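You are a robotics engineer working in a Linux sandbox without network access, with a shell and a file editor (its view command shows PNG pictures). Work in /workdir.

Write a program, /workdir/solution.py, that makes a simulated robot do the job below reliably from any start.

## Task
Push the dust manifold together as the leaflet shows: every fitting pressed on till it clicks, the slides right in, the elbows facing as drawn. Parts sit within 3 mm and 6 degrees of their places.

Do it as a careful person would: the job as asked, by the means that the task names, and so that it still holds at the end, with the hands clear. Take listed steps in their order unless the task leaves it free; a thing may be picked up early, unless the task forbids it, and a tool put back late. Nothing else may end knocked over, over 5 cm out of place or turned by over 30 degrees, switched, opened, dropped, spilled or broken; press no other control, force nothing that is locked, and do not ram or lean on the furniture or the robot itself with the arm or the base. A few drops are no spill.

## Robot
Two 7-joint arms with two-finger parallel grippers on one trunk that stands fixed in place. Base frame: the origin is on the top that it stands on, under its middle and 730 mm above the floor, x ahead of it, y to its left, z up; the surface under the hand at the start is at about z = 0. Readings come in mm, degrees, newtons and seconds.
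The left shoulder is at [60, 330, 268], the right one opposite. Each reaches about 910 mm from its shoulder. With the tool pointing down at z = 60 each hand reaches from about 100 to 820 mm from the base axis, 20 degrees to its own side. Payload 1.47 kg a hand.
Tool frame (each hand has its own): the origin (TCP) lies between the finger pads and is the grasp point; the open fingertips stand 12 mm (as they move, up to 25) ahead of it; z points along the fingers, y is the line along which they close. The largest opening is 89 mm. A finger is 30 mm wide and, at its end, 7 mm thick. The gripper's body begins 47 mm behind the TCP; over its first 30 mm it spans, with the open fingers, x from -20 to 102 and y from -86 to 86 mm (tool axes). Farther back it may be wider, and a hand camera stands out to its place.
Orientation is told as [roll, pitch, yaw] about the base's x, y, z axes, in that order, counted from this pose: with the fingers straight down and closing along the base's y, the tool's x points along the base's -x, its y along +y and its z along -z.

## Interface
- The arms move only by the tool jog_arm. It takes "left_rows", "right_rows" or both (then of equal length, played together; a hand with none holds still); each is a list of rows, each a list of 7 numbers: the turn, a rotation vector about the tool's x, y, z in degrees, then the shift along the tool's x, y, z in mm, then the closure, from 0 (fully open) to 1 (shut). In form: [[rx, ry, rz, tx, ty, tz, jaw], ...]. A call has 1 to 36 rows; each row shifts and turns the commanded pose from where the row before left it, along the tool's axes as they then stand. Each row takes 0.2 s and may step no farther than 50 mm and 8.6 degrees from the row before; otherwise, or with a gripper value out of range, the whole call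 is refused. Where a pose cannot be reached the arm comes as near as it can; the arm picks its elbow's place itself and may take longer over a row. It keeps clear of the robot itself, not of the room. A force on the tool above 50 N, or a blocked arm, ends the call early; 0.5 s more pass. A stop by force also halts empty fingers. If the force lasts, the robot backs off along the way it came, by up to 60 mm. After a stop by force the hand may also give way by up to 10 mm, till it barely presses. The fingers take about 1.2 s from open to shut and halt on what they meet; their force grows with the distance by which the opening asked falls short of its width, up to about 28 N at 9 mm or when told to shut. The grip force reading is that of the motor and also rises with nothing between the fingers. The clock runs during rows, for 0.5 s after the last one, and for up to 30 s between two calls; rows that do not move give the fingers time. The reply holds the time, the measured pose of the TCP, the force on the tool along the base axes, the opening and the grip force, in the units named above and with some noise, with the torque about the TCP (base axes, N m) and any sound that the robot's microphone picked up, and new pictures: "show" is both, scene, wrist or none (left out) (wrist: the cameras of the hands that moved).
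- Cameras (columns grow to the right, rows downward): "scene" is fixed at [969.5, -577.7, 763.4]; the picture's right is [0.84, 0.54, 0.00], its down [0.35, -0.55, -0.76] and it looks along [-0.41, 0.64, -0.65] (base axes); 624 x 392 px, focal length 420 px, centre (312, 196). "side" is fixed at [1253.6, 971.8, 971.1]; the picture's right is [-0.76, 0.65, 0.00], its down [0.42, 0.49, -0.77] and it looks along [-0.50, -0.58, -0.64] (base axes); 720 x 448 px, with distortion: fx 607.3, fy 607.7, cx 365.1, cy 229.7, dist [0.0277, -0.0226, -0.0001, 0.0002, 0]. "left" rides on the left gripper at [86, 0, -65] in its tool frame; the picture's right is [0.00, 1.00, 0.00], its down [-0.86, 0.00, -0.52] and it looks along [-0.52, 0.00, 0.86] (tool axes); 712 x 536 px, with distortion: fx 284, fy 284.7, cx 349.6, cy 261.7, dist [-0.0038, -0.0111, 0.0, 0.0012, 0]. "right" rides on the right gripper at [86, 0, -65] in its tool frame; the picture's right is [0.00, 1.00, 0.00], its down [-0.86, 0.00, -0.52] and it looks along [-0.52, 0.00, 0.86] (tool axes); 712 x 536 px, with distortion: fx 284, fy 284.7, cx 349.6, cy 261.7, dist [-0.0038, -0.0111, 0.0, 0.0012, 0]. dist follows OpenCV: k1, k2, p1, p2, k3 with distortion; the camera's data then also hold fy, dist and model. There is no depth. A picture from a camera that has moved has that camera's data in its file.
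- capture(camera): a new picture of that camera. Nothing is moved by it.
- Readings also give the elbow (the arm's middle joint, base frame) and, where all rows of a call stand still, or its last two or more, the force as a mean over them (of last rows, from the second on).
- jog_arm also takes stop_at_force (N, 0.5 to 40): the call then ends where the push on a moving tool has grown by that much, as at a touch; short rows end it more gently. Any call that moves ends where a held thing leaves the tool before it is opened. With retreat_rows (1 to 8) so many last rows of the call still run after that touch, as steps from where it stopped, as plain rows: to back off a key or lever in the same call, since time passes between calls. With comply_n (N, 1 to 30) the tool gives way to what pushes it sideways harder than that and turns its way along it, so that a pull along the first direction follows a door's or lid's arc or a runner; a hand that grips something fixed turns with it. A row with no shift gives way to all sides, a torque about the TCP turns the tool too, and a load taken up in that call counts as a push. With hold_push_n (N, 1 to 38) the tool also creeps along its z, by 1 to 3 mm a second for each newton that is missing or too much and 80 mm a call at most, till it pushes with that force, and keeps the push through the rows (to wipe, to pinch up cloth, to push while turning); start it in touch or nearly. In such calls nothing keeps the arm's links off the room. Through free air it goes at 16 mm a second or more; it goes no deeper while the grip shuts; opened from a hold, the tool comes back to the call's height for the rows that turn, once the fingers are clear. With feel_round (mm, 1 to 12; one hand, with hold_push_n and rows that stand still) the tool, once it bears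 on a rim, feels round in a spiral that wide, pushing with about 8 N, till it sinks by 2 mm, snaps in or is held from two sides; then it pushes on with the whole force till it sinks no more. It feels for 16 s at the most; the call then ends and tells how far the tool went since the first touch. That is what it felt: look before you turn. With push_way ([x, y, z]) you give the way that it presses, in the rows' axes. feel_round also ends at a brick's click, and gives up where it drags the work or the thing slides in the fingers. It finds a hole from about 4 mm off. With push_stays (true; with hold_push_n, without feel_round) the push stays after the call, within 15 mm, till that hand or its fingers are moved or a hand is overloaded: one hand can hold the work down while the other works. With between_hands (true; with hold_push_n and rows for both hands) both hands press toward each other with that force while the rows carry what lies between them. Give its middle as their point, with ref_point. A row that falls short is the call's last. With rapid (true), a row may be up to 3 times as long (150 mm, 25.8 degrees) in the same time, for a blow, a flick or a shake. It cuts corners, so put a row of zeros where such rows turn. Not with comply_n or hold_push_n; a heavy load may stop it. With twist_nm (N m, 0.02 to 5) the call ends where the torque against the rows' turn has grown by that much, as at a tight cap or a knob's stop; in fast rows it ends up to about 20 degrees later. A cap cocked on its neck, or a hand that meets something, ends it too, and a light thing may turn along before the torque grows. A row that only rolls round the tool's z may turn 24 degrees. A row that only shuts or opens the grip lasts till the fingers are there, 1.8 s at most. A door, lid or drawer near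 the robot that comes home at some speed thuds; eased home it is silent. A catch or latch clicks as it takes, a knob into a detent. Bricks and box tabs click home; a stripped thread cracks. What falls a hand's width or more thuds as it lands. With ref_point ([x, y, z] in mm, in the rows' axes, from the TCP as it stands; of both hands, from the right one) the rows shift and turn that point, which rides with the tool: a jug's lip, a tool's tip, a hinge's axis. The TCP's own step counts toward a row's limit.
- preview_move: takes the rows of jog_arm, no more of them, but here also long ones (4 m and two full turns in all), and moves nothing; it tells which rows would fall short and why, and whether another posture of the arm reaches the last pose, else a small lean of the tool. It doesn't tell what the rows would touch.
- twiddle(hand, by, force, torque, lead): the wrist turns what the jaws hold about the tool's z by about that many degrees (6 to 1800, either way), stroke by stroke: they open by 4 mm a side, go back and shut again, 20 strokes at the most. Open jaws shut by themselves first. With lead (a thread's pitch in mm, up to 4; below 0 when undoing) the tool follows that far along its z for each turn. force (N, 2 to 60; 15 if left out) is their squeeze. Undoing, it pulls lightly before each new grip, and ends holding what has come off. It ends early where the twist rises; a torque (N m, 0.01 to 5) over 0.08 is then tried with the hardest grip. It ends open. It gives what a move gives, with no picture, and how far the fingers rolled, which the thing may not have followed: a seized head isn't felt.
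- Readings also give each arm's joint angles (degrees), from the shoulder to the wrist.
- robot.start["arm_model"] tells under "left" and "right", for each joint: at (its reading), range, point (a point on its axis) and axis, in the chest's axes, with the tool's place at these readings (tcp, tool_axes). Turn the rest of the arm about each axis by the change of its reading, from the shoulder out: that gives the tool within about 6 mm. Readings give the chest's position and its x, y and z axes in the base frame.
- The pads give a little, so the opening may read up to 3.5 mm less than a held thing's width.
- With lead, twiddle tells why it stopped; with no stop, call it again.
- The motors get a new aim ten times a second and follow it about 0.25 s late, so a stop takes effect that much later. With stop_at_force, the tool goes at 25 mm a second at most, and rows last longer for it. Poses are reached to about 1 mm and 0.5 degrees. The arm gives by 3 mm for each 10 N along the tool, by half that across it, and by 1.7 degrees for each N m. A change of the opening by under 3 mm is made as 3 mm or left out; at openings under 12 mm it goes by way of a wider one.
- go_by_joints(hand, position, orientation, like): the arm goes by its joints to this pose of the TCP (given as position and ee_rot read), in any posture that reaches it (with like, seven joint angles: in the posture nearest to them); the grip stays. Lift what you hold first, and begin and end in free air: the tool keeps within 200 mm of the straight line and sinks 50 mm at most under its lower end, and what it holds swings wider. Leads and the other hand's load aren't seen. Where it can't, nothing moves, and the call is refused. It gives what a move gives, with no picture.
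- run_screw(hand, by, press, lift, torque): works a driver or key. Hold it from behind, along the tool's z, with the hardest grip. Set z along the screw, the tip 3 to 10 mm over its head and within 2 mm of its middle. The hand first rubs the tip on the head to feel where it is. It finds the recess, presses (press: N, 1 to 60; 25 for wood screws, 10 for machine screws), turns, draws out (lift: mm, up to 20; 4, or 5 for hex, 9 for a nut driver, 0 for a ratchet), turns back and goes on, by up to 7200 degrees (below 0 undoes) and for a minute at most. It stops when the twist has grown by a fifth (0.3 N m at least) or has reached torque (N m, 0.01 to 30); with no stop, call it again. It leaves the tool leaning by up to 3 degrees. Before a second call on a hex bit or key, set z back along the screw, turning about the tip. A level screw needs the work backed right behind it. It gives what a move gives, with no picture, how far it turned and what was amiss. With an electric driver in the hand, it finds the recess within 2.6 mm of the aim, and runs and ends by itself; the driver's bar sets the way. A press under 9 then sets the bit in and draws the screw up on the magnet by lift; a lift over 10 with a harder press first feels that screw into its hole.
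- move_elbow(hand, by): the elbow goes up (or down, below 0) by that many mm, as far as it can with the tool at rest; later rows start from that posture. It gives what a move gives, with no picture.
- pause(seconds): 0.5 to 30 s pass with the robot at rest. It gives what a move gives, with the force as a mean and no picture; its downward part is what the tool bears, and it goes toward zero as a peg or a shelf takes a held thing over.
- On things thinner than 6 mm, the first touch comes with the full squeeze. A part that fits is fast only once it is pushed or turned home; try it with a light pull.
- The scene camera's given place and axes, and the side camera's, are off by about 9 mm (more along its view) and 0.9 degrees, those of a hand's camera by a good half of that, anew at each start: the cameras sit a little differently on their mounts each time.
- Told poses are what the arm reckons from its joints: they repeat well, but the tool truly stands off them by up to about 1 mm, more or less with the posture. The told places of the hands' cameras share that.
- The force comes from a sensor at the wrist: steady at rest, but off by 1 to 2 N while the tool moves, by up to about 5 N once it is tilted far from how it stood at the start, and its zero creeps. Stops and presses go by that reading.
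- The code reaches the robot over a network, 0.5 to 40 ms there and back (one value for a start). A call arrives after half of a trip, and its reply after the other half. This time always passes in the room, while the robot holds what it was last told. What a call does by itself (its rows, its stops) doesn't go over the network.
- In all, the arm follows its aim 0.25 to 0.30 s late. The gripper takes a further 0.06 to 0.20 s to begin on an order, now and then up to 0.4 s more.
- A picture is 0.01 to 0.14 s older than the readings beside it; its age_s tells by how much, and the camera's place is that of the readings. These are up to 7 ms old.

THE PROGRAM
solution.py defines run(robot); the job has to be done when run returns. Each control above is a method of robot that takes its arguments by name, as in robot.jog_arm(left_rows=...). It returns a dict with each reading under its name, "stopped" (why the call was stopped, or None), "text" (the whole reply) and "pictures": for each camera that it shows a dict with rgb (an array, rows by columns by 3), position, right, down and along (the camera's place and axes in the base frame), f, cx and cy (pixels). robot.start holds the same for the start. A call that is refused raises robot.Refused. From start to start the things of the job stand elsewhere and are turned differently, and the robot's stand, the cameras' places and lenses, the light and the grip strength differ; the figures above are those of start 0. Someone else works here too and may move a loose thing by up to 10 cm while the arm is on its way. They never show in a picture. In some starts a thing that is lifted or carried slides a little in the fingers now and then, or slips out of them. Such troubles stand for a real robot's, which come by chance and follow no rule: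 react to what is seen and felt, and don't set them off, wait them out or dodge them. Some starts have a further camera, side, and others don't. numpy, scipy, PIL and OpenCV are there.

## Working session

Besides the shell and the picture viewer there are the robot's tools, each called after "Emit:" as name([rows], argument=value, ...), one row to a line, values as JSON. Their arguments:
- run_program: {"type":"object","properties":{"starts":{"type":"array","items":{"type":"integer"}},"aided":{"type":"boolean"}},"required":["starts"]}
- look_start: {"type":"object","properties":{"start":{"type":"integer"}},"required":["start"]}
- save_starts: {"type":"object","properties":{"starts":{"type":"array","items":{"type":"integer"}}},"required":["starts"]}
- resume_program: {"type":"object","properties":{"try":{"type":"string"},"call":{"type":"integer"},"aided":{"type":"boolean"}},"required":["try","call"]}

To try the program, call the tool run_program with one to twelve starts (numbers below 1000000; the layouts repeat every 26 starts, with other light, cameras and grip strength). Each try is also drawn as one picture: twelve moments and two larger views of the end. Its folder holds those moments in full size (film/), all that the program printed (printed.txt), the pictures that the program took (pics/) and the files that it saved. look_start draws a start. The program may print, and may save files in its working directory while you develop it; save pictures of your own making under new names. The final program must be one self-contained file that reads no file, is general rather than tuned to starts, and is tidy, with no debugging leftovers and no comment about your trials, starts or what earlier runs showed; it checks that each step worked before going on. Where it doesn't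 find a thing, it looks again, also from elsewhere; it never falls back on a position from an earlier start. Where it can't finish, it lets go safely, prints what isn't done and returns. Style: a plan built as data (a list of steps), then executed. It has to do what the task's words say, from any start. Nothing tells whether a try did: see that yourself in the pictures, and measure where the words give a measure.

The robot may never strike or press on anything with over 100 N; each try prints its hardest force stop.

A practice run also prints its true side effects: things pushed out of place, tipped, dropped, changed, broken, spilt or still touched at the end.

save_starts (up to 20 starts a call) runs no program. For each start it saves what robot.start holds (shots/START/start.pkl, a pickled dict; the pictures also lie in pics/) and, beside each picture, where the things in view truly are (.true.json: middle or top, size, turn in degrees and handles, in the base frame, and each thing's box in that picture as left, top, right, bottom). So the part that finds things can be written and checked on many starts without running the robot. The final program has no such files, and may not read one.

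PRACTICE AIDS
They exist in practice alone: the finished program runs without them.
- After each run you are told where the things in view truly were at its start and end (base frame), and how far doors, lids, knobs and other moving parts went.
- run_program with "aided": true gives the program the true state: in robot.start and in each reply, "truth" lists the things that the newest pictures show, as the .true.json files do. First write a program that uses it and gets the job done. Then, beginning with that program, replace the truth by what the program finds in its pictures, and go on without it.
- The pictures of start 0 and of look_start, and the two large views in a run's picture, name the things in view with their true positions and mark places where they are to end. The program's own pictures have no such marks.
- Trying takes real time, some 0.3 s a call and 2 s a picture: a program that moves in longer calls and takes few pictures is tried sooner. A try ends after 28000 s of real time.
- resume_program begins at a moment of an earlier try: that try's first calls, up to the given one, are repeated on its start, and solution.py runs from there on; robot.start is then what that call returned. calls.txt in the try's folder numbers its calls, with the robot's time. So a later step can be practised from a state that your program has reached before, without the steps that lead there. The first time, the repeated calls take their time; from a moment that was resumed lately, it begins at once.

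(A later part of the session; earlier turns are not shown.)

```bash
cd /workdir && wc -l src/*.py && cat build.sh && ls
```

```text
   109 src/a_geometry.py
   196 src/b_shapes.py
   181 src/c_things.py
   192 src/d_body.py
   352 src/e_arm.py
   240 src/f_vision.py
   130 src/g_find.py
   321 src/h_bench.py
   303 src/i_plan.py
   444 src/j_job.py
  2468 total
#!/bin/sh
cd /workdir
if [ "$1" = final ]; then cat src/*.py > solution.py; else cat src/*.py dev_head.py $@ > solution.py; fi
python -c "import ast;ast.parse(open('solution.py').read())" && wc -l solution.py
Ml.pkl
Mr.pkl
all.txt
base.py
build.sh
dev.py
dev_head.py
devfit.py
e1.py
e2.py
e3.py
e4.py
e5.py
e6.py
e7.py
ed.py
h1.py
h2.py
h3.py
h4.py
jump.py
lg.py
m1.py
m2.py
m3.py
m4.py
m5.py
mock.py
o0
o0.pkl
o1
o1.pkl
only0.py
only2.py
ov.sh
p1.py
pics
runs
shots
show.py
solution.py
src
start0
t1.py
t10.py
t11.py
t12.py
t13.py
t14.py
t15.py
t16.py
t17.py
t18.py
t19.py
t2.py
t20.py
t21.py
t22.py
t23.py
t24.py
t25.py
t26.py
t27.py
t28.py
t29.py
t3.py
t30.py
t31.py
t32.py
t33.py
t34.py
t35.py
t36.py
t37.py
t38.py
t39.py
t4.py
t40.py
t41.py
t42.py
t43.py
t5.py
t6.py
t7.py
t8.py
t9.py
tools.py
v
world
x1.py
x2.py
```

```bash
cd /workdir && cat src/e_arm.py
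```

```text
# ---------------------------------------------------------------- moving the arms

class Halt(Exception):
    """What was under way cannot go on as planned."""


# A picture that shows nothing of what is sought can also leave a fit without a solution.
SETBACKS = Halt, ValueError, LookupError


# The gap that is kept in free air and from a parked arm, and the second to fourth joints of a raised arm.
MARGIN, ROOMY, RAISED = 22.0, 55.0, (-10, 0, 42)


def travel(a, b):
    """How far apart postures are, with the joints near the shoulder counting most."""
    return np.linalg.norm((a - b) * [1, 1, .8, .8, .5, .5, .3], axis=-1)


class Way:
    """The search for an arm's way to a posture. A tree grows from either end; its branches are chains of postures."""

    def __init__(self, arm, goal):
        self.arm, self.linkage, self.ends = arm, arm.linkage, np.stack([arm.posture, goal])
        self.gaps = partial(arm.clearance, hand=arm.hand_balls(), others=arm.other.balls())
        self.end_gaps, self.trees = self.gaps(self.ends), [[[end]] for end in self.ends]

    def clear(self, postures):
        wanted = (self.end_gaps - 2 + .8 * travel(postures[:, None], self.ends)).min(1)
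        return self.gaps(postures) > np.minimum(wanted, MARGIN)

    def join(self, a, b):
        """The hops of a straight join, so short that the tool keeps near the chord of each; None if it isn't clear."""
        steps = np.linspace(a, b, 3 + int(travel(a, b) / 1.5))
        if not self.clear(steps[::5]).all():
            return None
        places = self.linkage.forward(steps)[0][:, :3, 3]
        bulge = np.linalg.norm(places - np.linspace(places[0], places[-1], len(places)), axis=1).max()
        if bulge < 130 and places[:, 2].min() > places[[0, -1], 2].min() - 30:
            return [b] if self.clear(steps).all() else None
        halfway = self.linkage.definite((a + b) / 2)
        return (first := self.join(a, halfway)) and (second := self.join(halfway, b)) and first + second

    def tips(self):
        return [np.array([branch[-1] for branch in tree]) for tree in self.trees]

    def grow(self, which, aims, reach):
        """Lets a tree grow toward each aim from its nearest tip, as far as that is clear."""
        tips, aims = self.tips()[which], np.clip(aims, *self.linkage.bounds)
        nearest = travel(aims[:, None], tips).argmin(1)
        share = reach / np.maximum(travel(aims, tips[nearest]), reach)[:, None]
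        aims = self.linkage.definite(tips[nearest] + (aims - tips[nearest]) * share)
        lines = np.linspace(tips[nearest], aims, 2 + int(travel(aims, tips[nearest]).max() / 3), axis=1)[:, 1:]
        free = np.logical_and.accumulate(self.clear(lines.reshape(-1, 7)).reshape(len(aims), -1), 1)
        free &= (self.linkage.definite(lines) == lines).all(-1)
        self.trees[which] += [self.trees[which][i] + [line[good][-1]] for i, line, good in zip(nearest, lines, free) if good.any()]

    def lifted(self, posture):
        """The posture with the tool higher by various amounts, and with the arm more or less raised."""
        tools = shifted(self.linkage.forward(posture)[0], np.array([40, 80, 130, 200])[:, None] * Z)
        raised = np.array([posture[0], *RAISED, *posture[4:]])
        return np.vstack([self.linkage.solve(tools, np.tile(posture, (4, 1)))[0], (posture + raised) / 2, raised])

    def straightened(self, chain):
        """The hops along a chain of postures, leaving out those that can be passed by."""
        if len(chain) == 1:
            return []
        shortcuts = ((i, hops) for i in range(len(chain) - 1, 0, -1) if (hops := self.join(chain[0], chain[i])))
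        i, hops = next(shortcuts, (1, [chain[1]]))
        return hops + self.straightened(chain[i:])

    def find(self):
        """The hops of a clear way: straight, or back along the trail, or with the tool lifted, or else by chance detours."""
        if direct := self.join(*self.ends):
            return direct
        for posture in self.arm.trail[::-1]:
            self.grow(0, posture[None], 200)
        chance, tried = np.random.default_rng(0), set()
        for detours, which in product(range(60), (0, 1)):
            scatter = chance.normal(0, (1, 1, 1, 1, 2, 2, 2), (40, 7)) * chance.uniform(0, 40, (40, 1))
            aims = chance.choice(np.vstack(self.tips()), 40) + scatter if detours else self.lifted(self.ends[which])
            self.grow(which, aims, 24 if detours else 200)
            out, back = self.tips()
            lengths = travel(out[:, None], back)
            if not detours:
                lengths += travel(out, self.ends[0])[:, None] + travel(back, self.ends[1])
            pairs = (pair for pair in zip(*np.unravel_index(np.argsort(lengths, None), lengths.shape)) if pair not in tried)
            for a, b in islice(pairs, 3 if detours else 40 * which):
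                tried.add((a, b))
                if self.join(out[a], back[b]):
                    return self.straightened(self.trees[0][a] + self.trees[1][b][::-1])
        raise Halt(f"the {self.arm.side} arm finds no clear way")


class Rig:
    """The robot, its latest readings and what it has to keep clear of."""

    def __init__(self, robot):
        self.robot, self.reading, self.clicks = robot, robot.start, 0
        self.obstacles, self.room = Obstacles([]), Room()
        self.arms = [Arm(self, "left"), Arm(self, "right")]

    @property
    def leaning(self):
        return "leant on" in self.reading["text"]

    def look(self, camera):
        picture = self.robot.capture(camera=camera.name)["pictures"][camera.name]
        return View(picture, camera, np.vstack([mast_balls()] + [arm.outline() for arm in self.arms]))

    def call(self, control, **arguments):
        try:
            self.reading = getattr(self.robot, control)(**arguments)
        except self.robot.Refused as refusal:
            raise Halt(f"{control} was refused: {refusal}") from None
        self.clicks += any(sound in str(self.reading.get("heard")) for sound in ("snap", "click"))
        return self.reading["stopped"]


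class Arm:
    """One arm. Its load is what it carries, as balls in the tool's frame; its claim is room that it is about to need,
    and its trail holds the postures by which it came."""

    def __init__(self, rig, side):
        self.rig, self.side = rig, side
        chest = pose(rig.reading["chest position"], np.transpose(rig.reading["chest axes"]))
        self.linkage = Linkage(rig.reading["arm_model"][side], chest)
        self.aim, self.jaw = self.tool, 0.0
        self.load, self.claim = NO_BALLS, NO_BALLS
        self.camera = Camera(side)
        self.trail, self.parked = [], False

    def read(self, name):
        return np.array(self.rig.reading[f"{self.side}_{name}"], float)

    @property
    def tool(self):
        return pose(self.read("position"), Rotation.from_euler("xyz", self.read("ee_rot"), True).as_matrix() @ TOOL_DOWN)

    @property
    def posture(self):
        return self.read("joint angles")

    @property
    def opening(self):
        return float(np.clip(self.read("opening"), 0, WIDEST))

    @property
    def force(self):
        return self.read("wrist_force")

    @property
    def other(self):
        return next(arm for arm in self.rig.arms if arm is not self)

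    def hand_balls(self):
        return np.vstack([rough_gripper_balls(self.opening), self.load])

    def moving_balls(self, postures):
        tools, links = self.linkage.balls(postures)
        return np.concatenate([links, carry_balls(tools, self.hand_balls())], -2)

    def balls(self, posture=None):
        return np.vstack([self.linkage.column, self.moving_balls(self.posture if posture is None else posture), self.claim])

    def outline(self):
        """The arm as it stands, in balls fine enough to tell what it hides."""
        links = self.linkage.balls(self.posture)[1]
        return np.vstack([self.linkage.column, links, carry_balls(self.tool, gripper_balls(self.opening))])

    def clearance(self, postures, hand, others=None, touching=False):
        """The least gap in each posture between the arm, with these balls as its hand, and everything else.

        With touching, the hand need only keep clear of the robot.
        """
        tools, links = self.linkage.balls(postures)
        hand = carry_balls(tools, hand)
        moving = np.concatenate([links, hand], 1)
        fixed = np.vstack([mast_balls(), self.other.linkage.column if others is None else others])
        apart = np.linalg.norm(hand[:, :, None, :3] - links[:, None, 9:17, :3], axis=-1)
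        return np.min([4 * self.rig.obstacles.gap(links[:, 1:3]), self.rig.obstacles.gap((links if touching else moving)[:, 3:]),
                       self.rig.room.gap(moving[:, 3:]), gap_between(moving, fixed),
                       gap_between(np.concatenate([links[:, -5:], hand], 1), self.linkage.column),
                       (apart - hand[:, :, None, 3] - links[:, None, 9:17, 3]).min((1, 2))], 0)

    def postures_for(self, targets, hand, others=None, least=4.0, tries=6, touching=False):
        """For each target the least strained clear posture and its cost, which is infinite if there is none."""
        guesses = self.linkage.guesses(targets, tries)
        guesses[:, 0, :6] = self.posture[:6]
        postures, reached = self.linkage.solve(np.repeat(targets, tries, 0), guesses.reshape(-1, 7))
        costs = np.full(len(postures), np.inf)
        if reached.any():
            gaps = self.clearance(postures[reached], hand, others, touching)
            costs[reached] = np.where(gaps < least, np.inf, self.linkage.strain(postures[reached]) - gaps / 30 + 1)
        costs = (costs + travel(postures, self.posture) / 250).reshape(-1, tries)
        best = np.arange(len(targets)), costs.argmin(1)
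        return postures.reshape(-1, tries, 7)[best], costs[best]

    def go(self, target, posture=None):
        """Goes through free air to a pose of the tool."""
        if posture is None:
            (posture,), (cost,) = self.postures_for(target[None], self.hand_balls(), self.other.balls(), tries=16)
            if cost == np.inf:
                raise Halt(f"the {self.side} arm has no posture for its goal")
        if abs(posture - self.posture).max() < .3:
            return
        self.parked = False
        if self.other.parked:
            self.other.park(*np.linspace(self.posture, posture, 5)[1:])
        self.trail = [self.posture] + Way(self, posture).find()[:-1]
        for hop in self.trail[1:]:
            self.hop(self.linkage.forward(hop)[0], hop)
        self.hop(target, posture)

    def hop(self, tool, posture, splits=2):
        """One move by joints; where the robot refuses it, it is made in halves."""
        angles = Rotation.from_matrix(tool[:3, :3] @ TOOL_DOWN).as_euler("xyz", True)
        try:
            stopped = self.rig.call("go_by_joints", hand=self.side, position=tool[:3, 3].tolist(),
                                    orientation=angles.tolist(), like=posture.tolist())
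        except Halt:
            if not splits:
                raise
            halfway = self.linkage.definite((self.posture + posture) / 2)
            self.hop(self.linkage.forward(halfway)[0], halfway, splits - 1)
            return self.hop(tool, posture, splits - 1)
        self.aim = self.tool if stopped else tool
        if np.linalg.norm(self.tool[:3, 3] - tool[:3, 3]) > 8:
            raise Halt(f"the {self.side} arm fell short: {stopped}")

    def go_to_posture(self, posture):
        self.go(self.linkage.forward(posture)[0], posture)

    def confine(self):
        """Bounds the first joint to what the shoulder can swing through without meeting anything."""
        for end, sign in enumerate((-1, 1)):
            swings = np.arange(0, self.linkage.limits[end, 0] - self.posture[0] + sign / 2, sign)
            postures = self.posture + swings[:, None] * np.eye(7)[0]
            gaps = self.rig.obstacles.gap(self.linkage.balls(postures)[1][:, :1])
            free = np.append(gaps > min(gaps[0] - .5, 4), False)
            self.linkage.bounds[end, 0] = postures[free.argmin() - 1, 0]

    def rests(self):
        """The raised postures that the arm can take, the nearest first; or else its posture."""
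        swings = np.clip([self.posture[0], *range(-140, 81, 20)], -140, 80).clip(*self.linkage.bounds[:, 0] + [2, -2])
        rests = np.array([(swung, *RAISED, 0, 100, self.posture[6])
                          for swung in sorted(set(swings), key=lambda swung: abs(swung - self.posture[0]))])
        free = self.clearance(rests, self.hand_balls()) > MARGIN
        return rests[free] if free.any() else self.posture[None]

    def leeway(self, postures):
        """For each posture, how far the other arm can keep from this one when it is parked."""
        balls, gaps = self.moving_balls(postures), np.full(len(postures), -np.inf)
        for rest in self.other.moving_balls(self.other.rests()):
            if (tight := gaps < ROOMY).any():
                gaps[tight] = np.maximum(gaps[tight], gap_between(balls[tight], rest))
        return gaps

    def park(self, *postures):
        """Raises the arm out of the way, clear of the other arm as it stands and in these postures."""
        needed = np.vstack([self.other.balls(posture) for posture in (self.other.posture, *postures)])
        rests = self.rests()
        gaps = np.minimum(gap_between(self.moving_balls(rests), needed), ROOMY)
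        if self.parked and gap_between(self.moving_balls(self.posture), needed) > .7 * gaps.max():
            return
        for rest in rests[np.argsort(np.arange(len(rests)) / 2 - gaps)[:5]]:
            with suppress(Halt):
                self.go_to_posture(rest)
                self.parked = True
                return

    def jog(self, rows, **options):
        return self.rig.call("jog_arm", **{f"{self.side}_rows": [[*map(float, row), self.jaw] for row in rows]}, **options)

    def move(self, target, step=14.0, **options):
        """Goes straight to a pose of the tool; tells why it stopped early, if it did."""
        change = inverse(self.aim) @ target
        rotvec, shift = rotvec_of(change[:3, :3]), change[:3, 3]
        count = int(np.clip(np.ceil(max(np.linalg.norm(shift) / step, np.linalg.norm(rotvec) / 5)), 1, 36))
        rows = [[*rotvec / count, *turn(-rotvec * i / count) @ shift / count] for i in range(count)]
        stopped = self.jog(rows, **options)
        self.aim = self.tool if stopped or "comply_n" in options else target
        return stopped

    def follow(self, tools, force, step=3.0):
        """Goes through poses of the tool, making up at each for the arm's sag and friction; tells whether it met the force."""
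        return any(self.move(tool @ inverse(self.tool) @ self.aim, step=step, stop_at_force=force) or self.rig.leaning
                   for tool in tools)

    def retreat(self, target):
        """Goes straight to a pose, on through light touches, and stops only where it is held back again and again."""
        return any(not self.move(target, step=5, stop_at_force=8) for _ in range(3))

    def ease(self, way, goal, force, zero, step):
        """Pushes along a direction step by step, yielding sideways, up to a click, so much force or the goal pose."""
        for _ in range(60):
            load = self.force - zero
            against = -load @ way
            if self.rig.clicks or against > force or (goal - self.tool)[:3, 3] @ way < 0:
                break
            aside = load + against * way
            onward = np.clip(.3 * (force + 3 - against - np.linalg.norm(aside)), .5, step)
            self.move(shifted(self.aim, np.clip(.3 * aside, -1.5, 1.5) + onward * way), step=1.7)
        self.move(self.tool)

    def feel_along(self, shift, force, step=1.5):
        """Shifts the tool slowly until it meets so much force; tells whether it did."""
        return bool(self.move(shifted(self.aim, shift), step=step, stop_at_force=force))

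    def open_to(self, opening):
        jaw = 1 - float(np.clip(opening, 0, WIDEST)) / WIDEST
        if jaw != self.jaw:
            self.jaw = jaw
            self.jog([np.zeros(6)])

    def press(self, way, force, **options):
        """Pushes along a direction with the tool otherwise at rest."""
        stopped = self.jog(np.zeros((5, 6)), hold_push_n=force, push_way=(self.tool[:3, :3].T @ way).tolist(), **options)
        self.aim = self.tool
        return stopped

    def look(self):
        return self.rig.look(self.camera)

    def look_round(self):
        """Pictures all round from where the hand is, with only its wrist turning."""
        views = []
        for roll in sorted((-120, 0, 120), reverse=bool(self.posture[6] > 0)):
            with suppress(Halt):
                self.go_to_posture(np.append(self.posture[:6], roll))
                views.append(self.look())
        return views

    def look_at(self, target, directions, distance):
        return self.look() if self.aim_at(target, directions, distance) else None

    def aim_at(self, target, directions, distance):
        """Points the camera at a point along one of the directions, the first if it can; tells whether it got there."""
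        gaze = HAND_CAMERA[:3, :3] @ unit([0, -.3, 1])
        rolls = np.arange(0, 360, 30)[:, None]
        rotations = np.vstack([turn(rolls * unit(d)) @ swing(gaze, unit(d)) for d in directions])
        tools = pose(target - rotations @ (distance * gaze + HAND_CAMERA[:3, 3]), rotations)
        postures, costs = self.postures_for(tools, self.hand_balls(), self.other.balls(), least=MARGIN, tries=4)
        costs += np.arange(len(tools)) // len(rolls) * .4 + travel(postures, self.posture) / 120
        for i in np.argsort(costs)[:3]:
            if costs[i] < np.inf:
                with suppress(Halt):
                    self.go(tools[i], postures[i])
                    return True
        return False
```

```bash
cd /workdir && cat src/d_body.py && cat dev_head.py && cat x2.py && cat t43.py && cat ov.sh
```

```text
# ---------------------------------------------------------------- the robot's body

WIDEST = 89.0
NO_BALLS = np.zeros((0, 4))
TOOL_DOWN = np.diag([-1.0, 1.0, -1.0])
HAND_CAMERA = pose((86, 0, -65), np.array([[0, 1, 0], [-.8549, 0, -.5189], [-.5189, 0, .8549]]).T)


def balls_at(centres, radius):
    """Balls are rows of x, y, z and radius."""
    centres = np.asarray(centres, float)
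    return np.concatenate([centres, np.broadcast_to(radius, centres.shape[:-1])[..., None]], -1)


def balls_in(low, high, radius):
    """Balls that fill a box and bulge a little over its faces."""
    inset = .8 * radius
    grid = [np.linspace(a + inset, b - inset, 1 + int(np.ceil((b - a - 2 * inset) / (2 * radius))))
            for a, b in zip(low, high)]
    return balls_at(list(product(*grid)), radius)


def carry_balls(frame, balls):
    return balls_at(carry(frame, balls[:, :3]), balls[:, 3])


def gap_between(these, those):
    """The least gap between two sets of balls; the first may be a stack of sets."""
    apart = cdist(these[..., :3].reshape(-1, 3), those[:, :3]) - those[:, 3]
    return (apart.min(1).reshape(these.shape[:-1]) - these[..., 3]).min(-1)


def cut_by_balls(points, eye, balls):
    """Whether one of the balls lies between each of the points and the eye."""
    offsets, lengths = balls[:, :3] - eye, np.linalg.norm(points - eye, axis=1)
    along = unit(points - eye) @ offsets.T
    return np.any((np.sum(offsets ** 2, axis=1) - along ** 2 < balls[:, 3] ** 2) & (along > 0) & (along < lengths[:, None]), axis=1)


def fingertip(opening):
    """How far the fingertips stand ahead of the TCP."""
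    return np.sqrt(55 ** 2 - (opening / 2 - 9) ** 2) - 30


PAD = np.vstack([balls_in((-15, 0, -12), (15, 7, 0), 2.2), balls_in((-15, 0, -40), (15, 7, -12), 4.38),
                 balls_in((-9, 7, -48), (9, 15, -10), 5)])
PALM = np.vstack([balls_in((-24, -53, -80), (24, 53, -48), 11), balls_in((-35, -53, -160), (35, 53, -80), 24),
                  balls_at(between((30, 0, -126), (84, 0, -90), 14), 12),
                  balls_at([(94, 0, -83), (-46, 0, -92), (-46, 0, -111), (0, 0, -175)], [25, 21, 21, 52])])


@cache
def gripper_balls(opening):
    """The gripper in the tool's frame."""
    opening = min(opening, WIDEST)
    root = np.array([0, opening / 2, fingertip(opening)])
    hinge, knuckle = root + (0, 10, -47), root + (0, 38, -79)
    links = np.vstack([between(hinge, knuckle, 8), [knuckle], between(knuckle, (0, 35, -91), 14),
                       between(hinge, (0, 20, -76), 14) + 6 * X, between(hinge, (0, 20, -76), 14) - 6 * X])
    finger = np.vstack([PAD + [*root, 0], balls_at(links, 10)])
    return np.vstack([finger, finger * [1, -1, 1, 1], PALM])


def rough_gripper_balls(opening):
    """A few large balls that hold the gripper."""
    side, tip = opening / 2, fingertip(opening)
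    half = np.array([(0, side + 5, tip - 11, 20), (0, side + 8, tip - 38, 22), (0, side + 30, tip - 75, 25),
                     (0, 28, -72, 37), (0, 25, -120, 48)])
    middle = [(94, 0, -83, 26), (60, 0, -108, 22), (-42, 0, -101, 30), (0, 0, -170, 55)]
    return np.vstack([half, half * [1, -1, 1, 1], middle])


def mast_balls():
    """The camera mast that stands between the arms."""
    return np.vstack([balls_at([(-10, 0, 20), (0, 0, 65), (-50, 0, 75), (-95, 0, 75)], 54),
                      balls_at(between((-20, 0, 100), (-190, 0, 900), 30), 36)])


class Linkage:
    """One arm's kinematics. Postures are stacks of seven joint angles."""
    COUNTS, GIRTHS, HOUSINGS = [5, 1, 2, 7, 2, 3], [55, 66, 60, 52, 50, 50], [52, 66, 66, 68, 68, 52, 52, 52, 52]

    def __init__(self, model, chest):
        self.rest, self.limits = np.array(model["at"]), np.array(model["range"]).T + np.outer((1, -1), (8, 4, 8, 4, 10, 4, 4))
        self.points, self.axes = carry(chest, model["point"]), unit(model["axis"]) @ chest[:3, :3].T
        self.tool = chest @ pose(model["tcp"], Rotation.from_matrix(np.transpose(model["tool_axes"])).as_matrix())
        self.twists = np.zeros((7, 4, 4))
        self.twists[:, :3, :3] = np.cross(np.eye(3), self.axes[:, None])
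        self.twists[:, :3, 3] = np.cross(self.points, self.axes)
        self.limits[1, 3] = 147
        self.bounds = self.limits.copy()
        self.shoulder = self.points[0]
        self.column = balls_at(between(self.shoulder * [1, 1, 0], self.shoulder, 30), 58)
        low, high = (-140, -45, -80, 15, -170, -60, 0), (140, 100, 80, 145, 170, 170, 0)
        self.samples = np.random.default_rng(0).uniform(low, high, (40000, 7))
        self.sample_tools = self.forward(self.samples)[0]
        self.finder = cKDTree(self.bearing(self.sample_tools))

    @staticmethod
    def bearing(tools):
        return np.hstack([tools[:, :3, 3] - 247 * tools[:, :3, 2], 200 * tools[:, :3, 2]])

    def forward(self, postures):
        """The tool's pose, and a point and the axis of each joint."""
        angles = np.radians(postures - self.rest)[..., None, None]
        turns = np.eye(4) + np.sin(angles) * self.twists + (1 - np.cos(angles)) * (self.twists @ self.twists)
        for i in range(1, 7):
            turns[..., i, :, :] = turns[..., i - 1, :, :] @ turns[..., i, :, :]
        points = (turns[..., :3, :3] @ self.points[..., None])[..., 0] + turns[..., :3, 3]
        return turns[..., 6, :, :] @ self.tool, points, (turns[..., :3, :3] @ self.axes[..., None])[..., 0]

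    def solve(self, targets, postures, rounds=14):
        """The postures near the given ones that put the tool at the targets, and which of them get there."""
        postures = np.clip(postures, *self.bounds)
        for _ in range(rounds):
            tools, points, axes = self.forward(postures)
            miss = np.hstack([(targets[..., :3, 3] - tools[:, :3, 3]) / 5,
                              rotvec_of(targets[..., :3, :3] @ np.swapaxes(tools[:, :3, :3], 1, 2))])
            rates = np.dstack([np.cross(axes, tools[:, None, :3, 3] - points) * np.radians(1 / 5), axes])
            rates[:, 0] *= (self.bounds[0, 0] < postures[:, :1]) & (postures[:, :1] < self.bounds[1, 0])
            step = (rates @ np.linalg.solve(np.swapaxes(rates, 1, 2) @ rates + 1e-3 * np.eye(6), miss[..., None]))[..., 0]
            postures = np.clip(postures + step / np.maximum(1, abs(step).max(1, keepdims=True) / 25), *self.bounds)
        return postures, np.linalg.norm(miss, axis=1) < .1

    @staticmethod
    def definite(postures):
        """The postures, moved off those where two joints line up, for there the tool's pose leaves the posture open."""
        return np.copysign(np.maximum(abs(postures), (0, 7, 0, 0, 0, 8, 0)), postures)

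    def guesses(self, targets, count):
        """For each target, so many sampled postures that come near it; all past the twentieth have the shoulder turned over."""
        nearest = self.finder.query(self.bearing(targets), count)[1]
        roll = np.swapaxes(self.sample_tools[nearest, :3, :3], -1, -2) @ targets[:, None, :3, :3]
        postures = self.samples[nearest]
        postures[..., 6] = azimuth_of(roll[..., 0]) * np.sign(self.axes[6] @ self.tool[:3, 2])
        postures[:, 20:, :3] = postures[:, 20:, :3] * (1, -1, 1) - np.sign(postures[:, 20:, :3]) * (180, 0, 180)
        return postures

    def strain(self, postures):
        """Grows with a twisted, stretched or nearly singular posture, and near the ends of the joints."""
        slack = np.minimum(postures - self.limits[0], self.limits[1] - postures)
        return (np.maximum(15 - slack, 0).sum(-1) / 8 + abs(postures[..., 2]) / 60 + abs(postures[..., 4]) / 120
                + np.maximum(30 - abs(postures[..., 5]), 0) / 10 + np.maximum(-20 - postures[..., 1], 0) / 10
                + np.maximum(55 - postures[..., 3], 0) / 12 + np.maximum(7 - abs(postures[..., 1]), 0) / 12)

    def balls(self, postures):
        """The tool's pose, and the moving links as balls."""
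        tools, points, axes = self.forward(postures)
        shoulder, upper, elbow, wrist, flange = (points[..., i, :] for i in (1, 2, 3, 5, 6))
        forearm = wrist + .75 * np.sum((elbow - wrist) * axes[..., 4, :], -1, keepdims=True) * axes[..., 4, :]
        chain = np.stack([shoulder, upper, elbow, forearm, wrist, flange - 97 * tools[..., :3, 2], flange], -2)
        links = [balls_at(chain[..., i, :] * (1 - part) + chain[..., i + 1, :] * part, self.GIRTHS[i])
                 for i, count in enumerate(self.COUNTS) for part in np.arange(count) / count]
        inward = -81 * np.sign(self.shoulder[1]) * axes[..., 1, :]
        housings = [shoulder + inward + part * (upper - shoulder) for part in (0, .2, .4)]
        housings += [joint + aside * axes[..., i, :] for i, joint in ((3, elbow), (5, wrist), (5, .7 * wrist + .3 * forearm))
                     for aside in (-45, 45)]
        return tools, np.stack([*map(balls_at, housings, self.HOUSINGS), *links], -2)


class Obstacles:
    """Everything below a floor, and a cloud of points on the things that stand above it."""

    def __init__(self, things, floor=0.0):
        points = np.vstack([floor * Z] + [carry(thing.pose, thing.shape.cloud) for thing in things])
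        self.floor, self.tree = floor, cKDTree(points[points[:, 2] >= floor], balanced_tree=False, compact_nodes=False)

    def gap(self, balls, enough=30.0):
        """The least gap to a set of balls, or to each of a stack of sets, as far as it is under enough."""
        radii = balls.reshape(-1, *balls.shape[-2:])[0, :, 3]
        gaps = np.minimum(balls[..., 2] - radii - self.floor, enough)
        for group in (radii <= 5, (radii > 5) & (radii <= 26), radii > 26):
            if group.any():
                apart = self.tree.query(balls[..., group, :3], distance_upper_bound=radii[group].max() + enough)[0]
                gaps[..., group] = np.minimum(gaps[..., group], apart - radii[group])
        return gaps.min(-1)


@dataclass
class Room:
    """What the cameras don't make out but has to be reckoned with: the wall behind the bench, and other work that may
    stand along it beyond the ends of this job. The frame's x runs along the bench and its y toward the wall."""
    frame: np.ndarray = field(default_factory=pose)
    wall: float = np.inf
    ends: tuple = (-np.inf, np.inf)

    def gap(self, balls):
        x, y, z = np.moveaxis(carry(inverse(self.frame), balls[..., :3]), -1, 0)
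        beside = np.max([np.minimum(x - self.ends[0], self.ends[1] - x), 300 - y, z - 300], 0)
        return (np.minimum(self.wall - y, beside) - balls[..., 3]).min(-1)


# ================= development tracing (not part of the final program)
import builtins, pickle, time, traceback
_f = open("log.txt", "w"); _p = open("states.pkl", "wb"); _G = dict(depth=0, pics=0, calls=0, truth={}, bench=None, fits=[], stack=[], fitter=None)
def print(*a): builtins.print(*a, file=_f, flush=True)
def note(*a): print('  ' * _G['depth'], *a)
np.set_printoptions(precision=1, suppress=True, linewidth=200)
_call = Rig.call
CAP = 3000
class Overtime(BaseException): pass
def _logged(self, control, **k):
    if self.reading['t'] > CAP: raise Overtime()
    try:
        r = _call(self, control, **k)
    except Halt as e:
        note('REFUSED', control, e, np.round(k.get('like', 0))); raise
    _G['calls'] += 1
    R = self.reading; side = k.get('hand') or ('left' if 'left_rows' in k else 'right')
    extra = [l for l in R['text'].split('\n') if not l.startswith(('left_', 'right_', 'chest', 't:', 'left joints', 'right joints'))]
    note('. #%d %.0fs' % (_G['calls'], R['t']), control[:3], side[0], R[side + '_position'], 'F', R[side + '_wrist_force'], 'w', R[side + '_opening'], ' '.join('%s=%s' % (a[:4], b) for a, b in k.items() if a in ('stop_at_force', 'hold_push_n', 'feel_round', 'comply_n')),
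          ('dq %.0f' % (dq := abs(np.array(k['like']) - R[side + '_joint angles']).max()) + (' like %s got %s' % (np.round(k['like']), np.round(R[side + '_joint angles'])) if dq > 20 or k['like'][1] < -35 else '')) if 'like' in k else '', ('STOP ' + str(r)) if r else '', *extra)
    return r
Rig.call = _logged
def _state():
    b = _G['bench']; f = _G['fitter']
    return dict(poses={t.name: t.pose for t in [b.chamber, b.leaflet, *b.pegs, *b.parts.values()]}, boards=[x.pose for x in b.boards], fitted={p.name: p.sits for p in b.parts.values() if p.fitted},
                cams={a.side: (a.camera.mount, a.camera.cast) for a in b.rig.arms}, arms={a.side: (a.aim, a.jaw, a.parked) for a in b.rig.arms}, reading={k: v for k, v in b.rig.reading.items() if k not in ('pictures', 'truth')},
                stack=list(_G['stack']), calls=_G['calls'], part=f.part.name if f else _G.get('sought'), grasp=f and f.grasp, holder=f and f.holder and f.holder.side)
def _look(rig, cam):
    r = rig.robot.capture(camera=cam.name); _G['calls'] += 1; _G['pics'] += 1
    for t in r.get('truth', []): _G['truth'][t['name']] = t
    pic = r['pictures'][cam.name]
    pickle.dump(dict(_state(), kind='pic', n=_G['pics'], side=cam.name, pic={k: v for k, v in pic.items() if k != 'rgb'}, truth=r.get('truth')), _p); _p.flush()
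    note('. #%d PIC %d %s' % (_G['calls'], _G['pics'], cam.name))
    return View(pic, cam, np.vstack([mast_balls()] + [arm.outline() for arm in rig.arms]))
Rig.look = _look
def _tname(p):
    return {'cap': 'green blanking cap', 'adaptor': 'vacuum hose adaptor', 'gate': p.colour + ' blast gate', 'slide': p.colour + ' gate slide', 'riser': p.name + ' pipe', 'elbow': p.name.replace('elbow', 'pipe elbow')}[p.kind]
def _vs(p):
    t = _G['truth'].get(_tname(p))
    if not t or p.pose is None: return ''
    return 'err %s tilt %.1f/%s yaw %.1f/%s' % (p.middle - t['centre'], angle_between(p.pose[:3, 2], Z), t['tilt'], azimuth_of(p.pose[:3, 0]), t['yaw'])
_best_fits = best_fits
def best_fits(*a):
    r = _best_fits(*a); _G['fits'].append(r[0][0] if r else 0); return r
_shade = slot_shade
def slot_shade(*a):
    r = _shade(*a); r[0] > 4 and _G['fits'].append(round(r[0]) + min(r[1], .99)); return r
def _trace(cls, name, after=None):
    fn = getattr(cls, name)
    def w(self, *a, **k):
        if cls is Fitter: _G['fitter'] = self
        if name == 'confirm': _G['fitter'] = None; _G['sought'] = a[0].name
        if cls is Job: _G['bench'] = self.bench
        label = name + ''.join(' ' + str(getattr(x, 'part', '') or getattr(x, 'name', '')) for x in a[:1])
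        if name == 'fit' and cls is Job: pickle.dump(dict(_state(), kind='step', step=a[0].part), _p); _p.flush()
        note('>', label); _G['depth'] += 1; _G['stack'].append(name); n = len(_G['fits']); t = time.process_time()
        old = getattr(self, 'grasp', None)
        try:
            r = fn(self, *a, **k)
            note('<', name, ' '.join('%.2f' % x for x in _G['fits'][n:][-8:]) if after else '', after(self, a, r, old) if after else '', 'cpu %.0f' % (time.process_time() - t) if time.process_time() - t > 3 else '') if after or time.process_time() - t > 3 else None
            return r
        except Halt as e:
            if not getattr(e, 'told', 0): note('!! HALT', name, e, ' '.join('%.2f' % x for x in _G['fits'][n:][-8:])); e.told = 1
            raise
        except Exception as e:
            if not getattr(e, 'told', 0): note('!! HALT BUG', name, repr(e), traceback.format_exc()[-900:]); e.told = 1
            raise
        finally: _G['depth'] -= 1; _G['stack'].pop()
    setattr(cls, name, w)
def _delta(a, b):
    c = inverse(a) @ b; return '%s %s' % (c[:3, 3], rotvec_of(c[:3, :3]))
_trace(Job, 'survey', lambda s, a, r, o: ''.join('\n      %s %s' % (p.name, 'MISSING' if p.pose is None else _vs(p)) for p in s.bench.parts.values()))
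_trace(Job, 'fit'); _trace(Job, 'stand_clear')
_trace(Bench, 'confirm', lambda s, a, r, o: '%s %s' % (bool(r), _vs(a[0]))); _trace(Bench, 'find_slot', lambda s, a, r, o: '%s %s' % (r, _vs(a[0]))); _trace(Bench, 'tour')
_trace(Planner, 'next_move', lambda s, a, m, o: ('%.1f ' % m.cost + ('' if m.seats else 'REST ') + ' '.join('%s%.0f/%.0f' % (h.arm.side[0], s.grips.widths[h.grip], angle_between(h.tool[:3, 2], -Z)) for h in m.holds)) if m else 'NONE')
for _n in 'pick_up hand_over set_down seat press_on slide_in press_home push_on let_go make_room'.split(): _trace(Fitter, _n)
_trace(Fitter, 'sighting', lambda s, a, r, o: _delta(a[1], r))
_trace(Fitter, 'check_grasp', lambda s, a, r, o: _delta(o, s.grasp) + ' ' + _vs(s.held))
_trace(Bench, 'manifold_in', lambda s, a, r, o: 'seat %s tilt %.1f' % ((s.seat_of(a[1], r) - s.seat_of(a[1]))[:3, 3], angle_between(r.pose[:3, 2], Z)))
_trace(Fitter, 'inspect', lambda s, a, r, o: '%.1f mm %.1f deg %s ' % (np.linalg.norm(r[0]), r[1], r[0]) + _vs(s.part))
_trace(Fitter, 'call_helper', lambda s, a, r, o: r and 'angle %.0f' % angle_between(carry(r.tool, HAND_CAMERA[:3, 3]) - s.held.middle, carry(s.holder.tool, HAND_CAMERA[:3, 3]) - s.held.middle))
_run = run
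RESUME = None
def run(robot):
    t = time.time()
    try:
        pickle.dump(dict(kind='start', start={k: v for k, v in robot.start.items() if k != 'pictures'}), _p)
        for x in robot.start.get('truth', []): _G['truth'][x['name']] = x
        _run(robot)
    except BaseException:
        print(traceback.format_exc()); builtins.print('CRASH', traceback.format_exc()[-300:])
    print('real %.0f cpu %.0f calls %d pics %d' % (time.time() - t, time.process_time(), _G['calls'], _G['pics']))

def run(robot):
    rig=Rig(robot); rig.obstacles=Obstacles([],floor=100); rng=np.random.default_rng(int(abs(robot.start['right_position'][0])*10)); out=[]
    a,o=rig.arms[1],rig.arms[0]
    o.go_to_posture(np.array([40,-10,0,42,0,100,o.posture[6]]))
    a.go_to_posture(np.array([0,-10,0,42,0,100,a.posture[6]]))
    n=0
    while n<230:
        q0=a.posture; scale=rng.choice([.3,.6,1])
        g=rng.uniform((-40,-15,-50,30,-170,-70,-171),(60,45,50,130,170,140,171)); g=q0+(g-q0)*scale
        k=rng.random()
        if k<.25: g[1]=rng.uniform(-4,4)
        elif k<.4: g[5]=rng.uniform(-5,5)
        elif k<.55: g[6]=np.sign(g[6])*rng.uniform(165,171)
        elif k<.65: g[4]=np.sign(g[4])*rng.uniform(165,171)
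        g=np.clip(g,*a.linkage.bounds)
        line=np.linspace(q0,g,20)
        if a.clearance(line[3:],a.hand_balls(),o.balls()).min()<15 or len(a.hops(q0,g))>1 or a.moving_balls(line)[:,12:,2].min()<370: continue
        T=a.linkage.forward(g)[0]; n+=1; t=rig.reading['t']
        try:
            r=_call(rig,'go_by_joints',hand='right',position=T[:3,3].tolist(),orientation=Rotation.from_matrix(T[:3,:3]@TOOL_DOWN).as_euler('xyz',True).tolist(),like=g.tolist())
        except Halt as e: r=str(e)
        out.append((q0,g,a.posture,rig.reading['t']-t,r)); pickle.dump(out,open('go.pkl','wb'))
        if abs(a.posture-g).max()>25 and a.clearance(a.posture[None],a.hand_balls(),o.balls())[0]<15 or abs(a.posture[2])>80:
            with suppress(Halt): _call(rig,'go_by_joints',hand='right',position=a.linkage.forward(q0)[0][:3,3].tolist(),orientation=Rotation.from_matrix(a.linkage.forward(q0)[0][:3,:3]@TOOL_DOWN).as_euler('xyz',True).tolist(),like=q0.tolist())
from dev import *
import re
K=Run('023_start150').K['right']
O=[x for d in ('104','130') for x in pickle.load(open(f'runs/025_start{d}/go.pkl','rb'))]
def feat(q):
    T,P,A=K.forward(q); J=np.hstack([np.cross(A,T[:3,3]-P)/300,A]); u,s,vt=np.linalg.svd(J.T); n=vt[-1]
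    elb=np.linalg.norm(np.cross(A[:3],P[3]-P[:3]).T@n[:3])
    return s[-1],angle_between(T[:3,2],-Z),T[2,3],elb,np.linalg.norm(P[5]-P[1])
ok=np.array([feat(g) for q0,g,q,t,r in O if not r and abs(q-g).max()<40])
print('ok pct',*np.percentile(ok,[2,10,25,50,75,90,98],axis=0).round(2).tolist(),sep='\n')
for q0,g,q,t,r in O:
    if r or abs(q-g).max()>=40: print('R' if r else 'W',g.round(),np.array(feat(g)))
seen=set()
for f in glob.glob('runs/026*/log.txt'):
    for l in open(f):
        m=re.search(r'nothing moved \[(.*?)\]',l) or re.search(r' dq (?:[4-9]\d|1\d\d) like \[(.*?)\]',l)
        if m and m.group(1) not in seen: seen.add(m.group(1)); g=np.array(m.group(1).split(),float); print('r' if 'REF' in l else 'w',g,np.array(feat(g)))
#!/bin/sh
# overview of a run: only what went amiss
for d in /workdir/runs/$1*; do echo "== $(basename $d)"; python - "$d" <<'P'
import sys,re
cur=None; out=[]
for i,l in enumerate(open(sys.argv[1]+'/log.txt'),1):
    s=l.strip()
    if s.startswith('> fit '): cur=s[6:]; out.append([i,cur,[]]); continue
    if not out:
        if 'MISSING' in s or 'HALT' in s: print('  survey:',s[:90])
        m=re.match(r'(\w+ ?\w*) err \[(.*?)\]',s)
        if m and max(abs(float(x)) for x in m.group(2).split())>4: print('  survey:',s[:70])
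        continue
    e=out[-1][2]
    if 'HALT' in s: e.append('%d HALT %s'%(i,re.sub(r' -?\d\.\d\d| nan','',s[8:])[:75]))
    elif s.startswith('< next_move'):
        t=re.sub(r' ?cpu.*','',s[12:].strip()); e.append(t)
    elif s.startswith(('> press_home','> push_on','> make_room','> tour')): e.append(s[2:])
    elif re.search(r' dq ([4-9]\d|1\d\d)',s) and 'STOP' not in s: e.append('%d DQ'%i)
    elif 'leant on' in s: e.append('%d LEAN'%i)
    elif 'feel=' in s: e.append('feel')
    elif s.startswith('< confirm') and 'False' in s: e.append('%d unconfirmed'%i)
    elif s.startswith('< inspect'):
        m=re.search(r'([\d.]+|inf) mm ([\d.]+|inf) deg',s)
        if float(m.group(1))>1.8 or float(m.group(2))>2.5: e.append('%d insp %s/%s'%(i,*m.groups()))
    elif re.search('STOP.*(50 N|above|blocked|exceed)',s): e.append('%d BIGFORCE'%i)
    elif s.startswith(('Not done','real','Traceback','The mani')): out.append([i,s[:110],['']])
for i,c,e in out:
    if len(e)>1 or (e and (e[0]=='' or not re.match(r'[0-6]\.\d [lr]\S+ [lr]\S+$',e[0]))): print(' ',i,c,'|',' ; '.join(e)[:int(sys.argv[2]) if len(sys.argv)>2 else 420])
P
done
```

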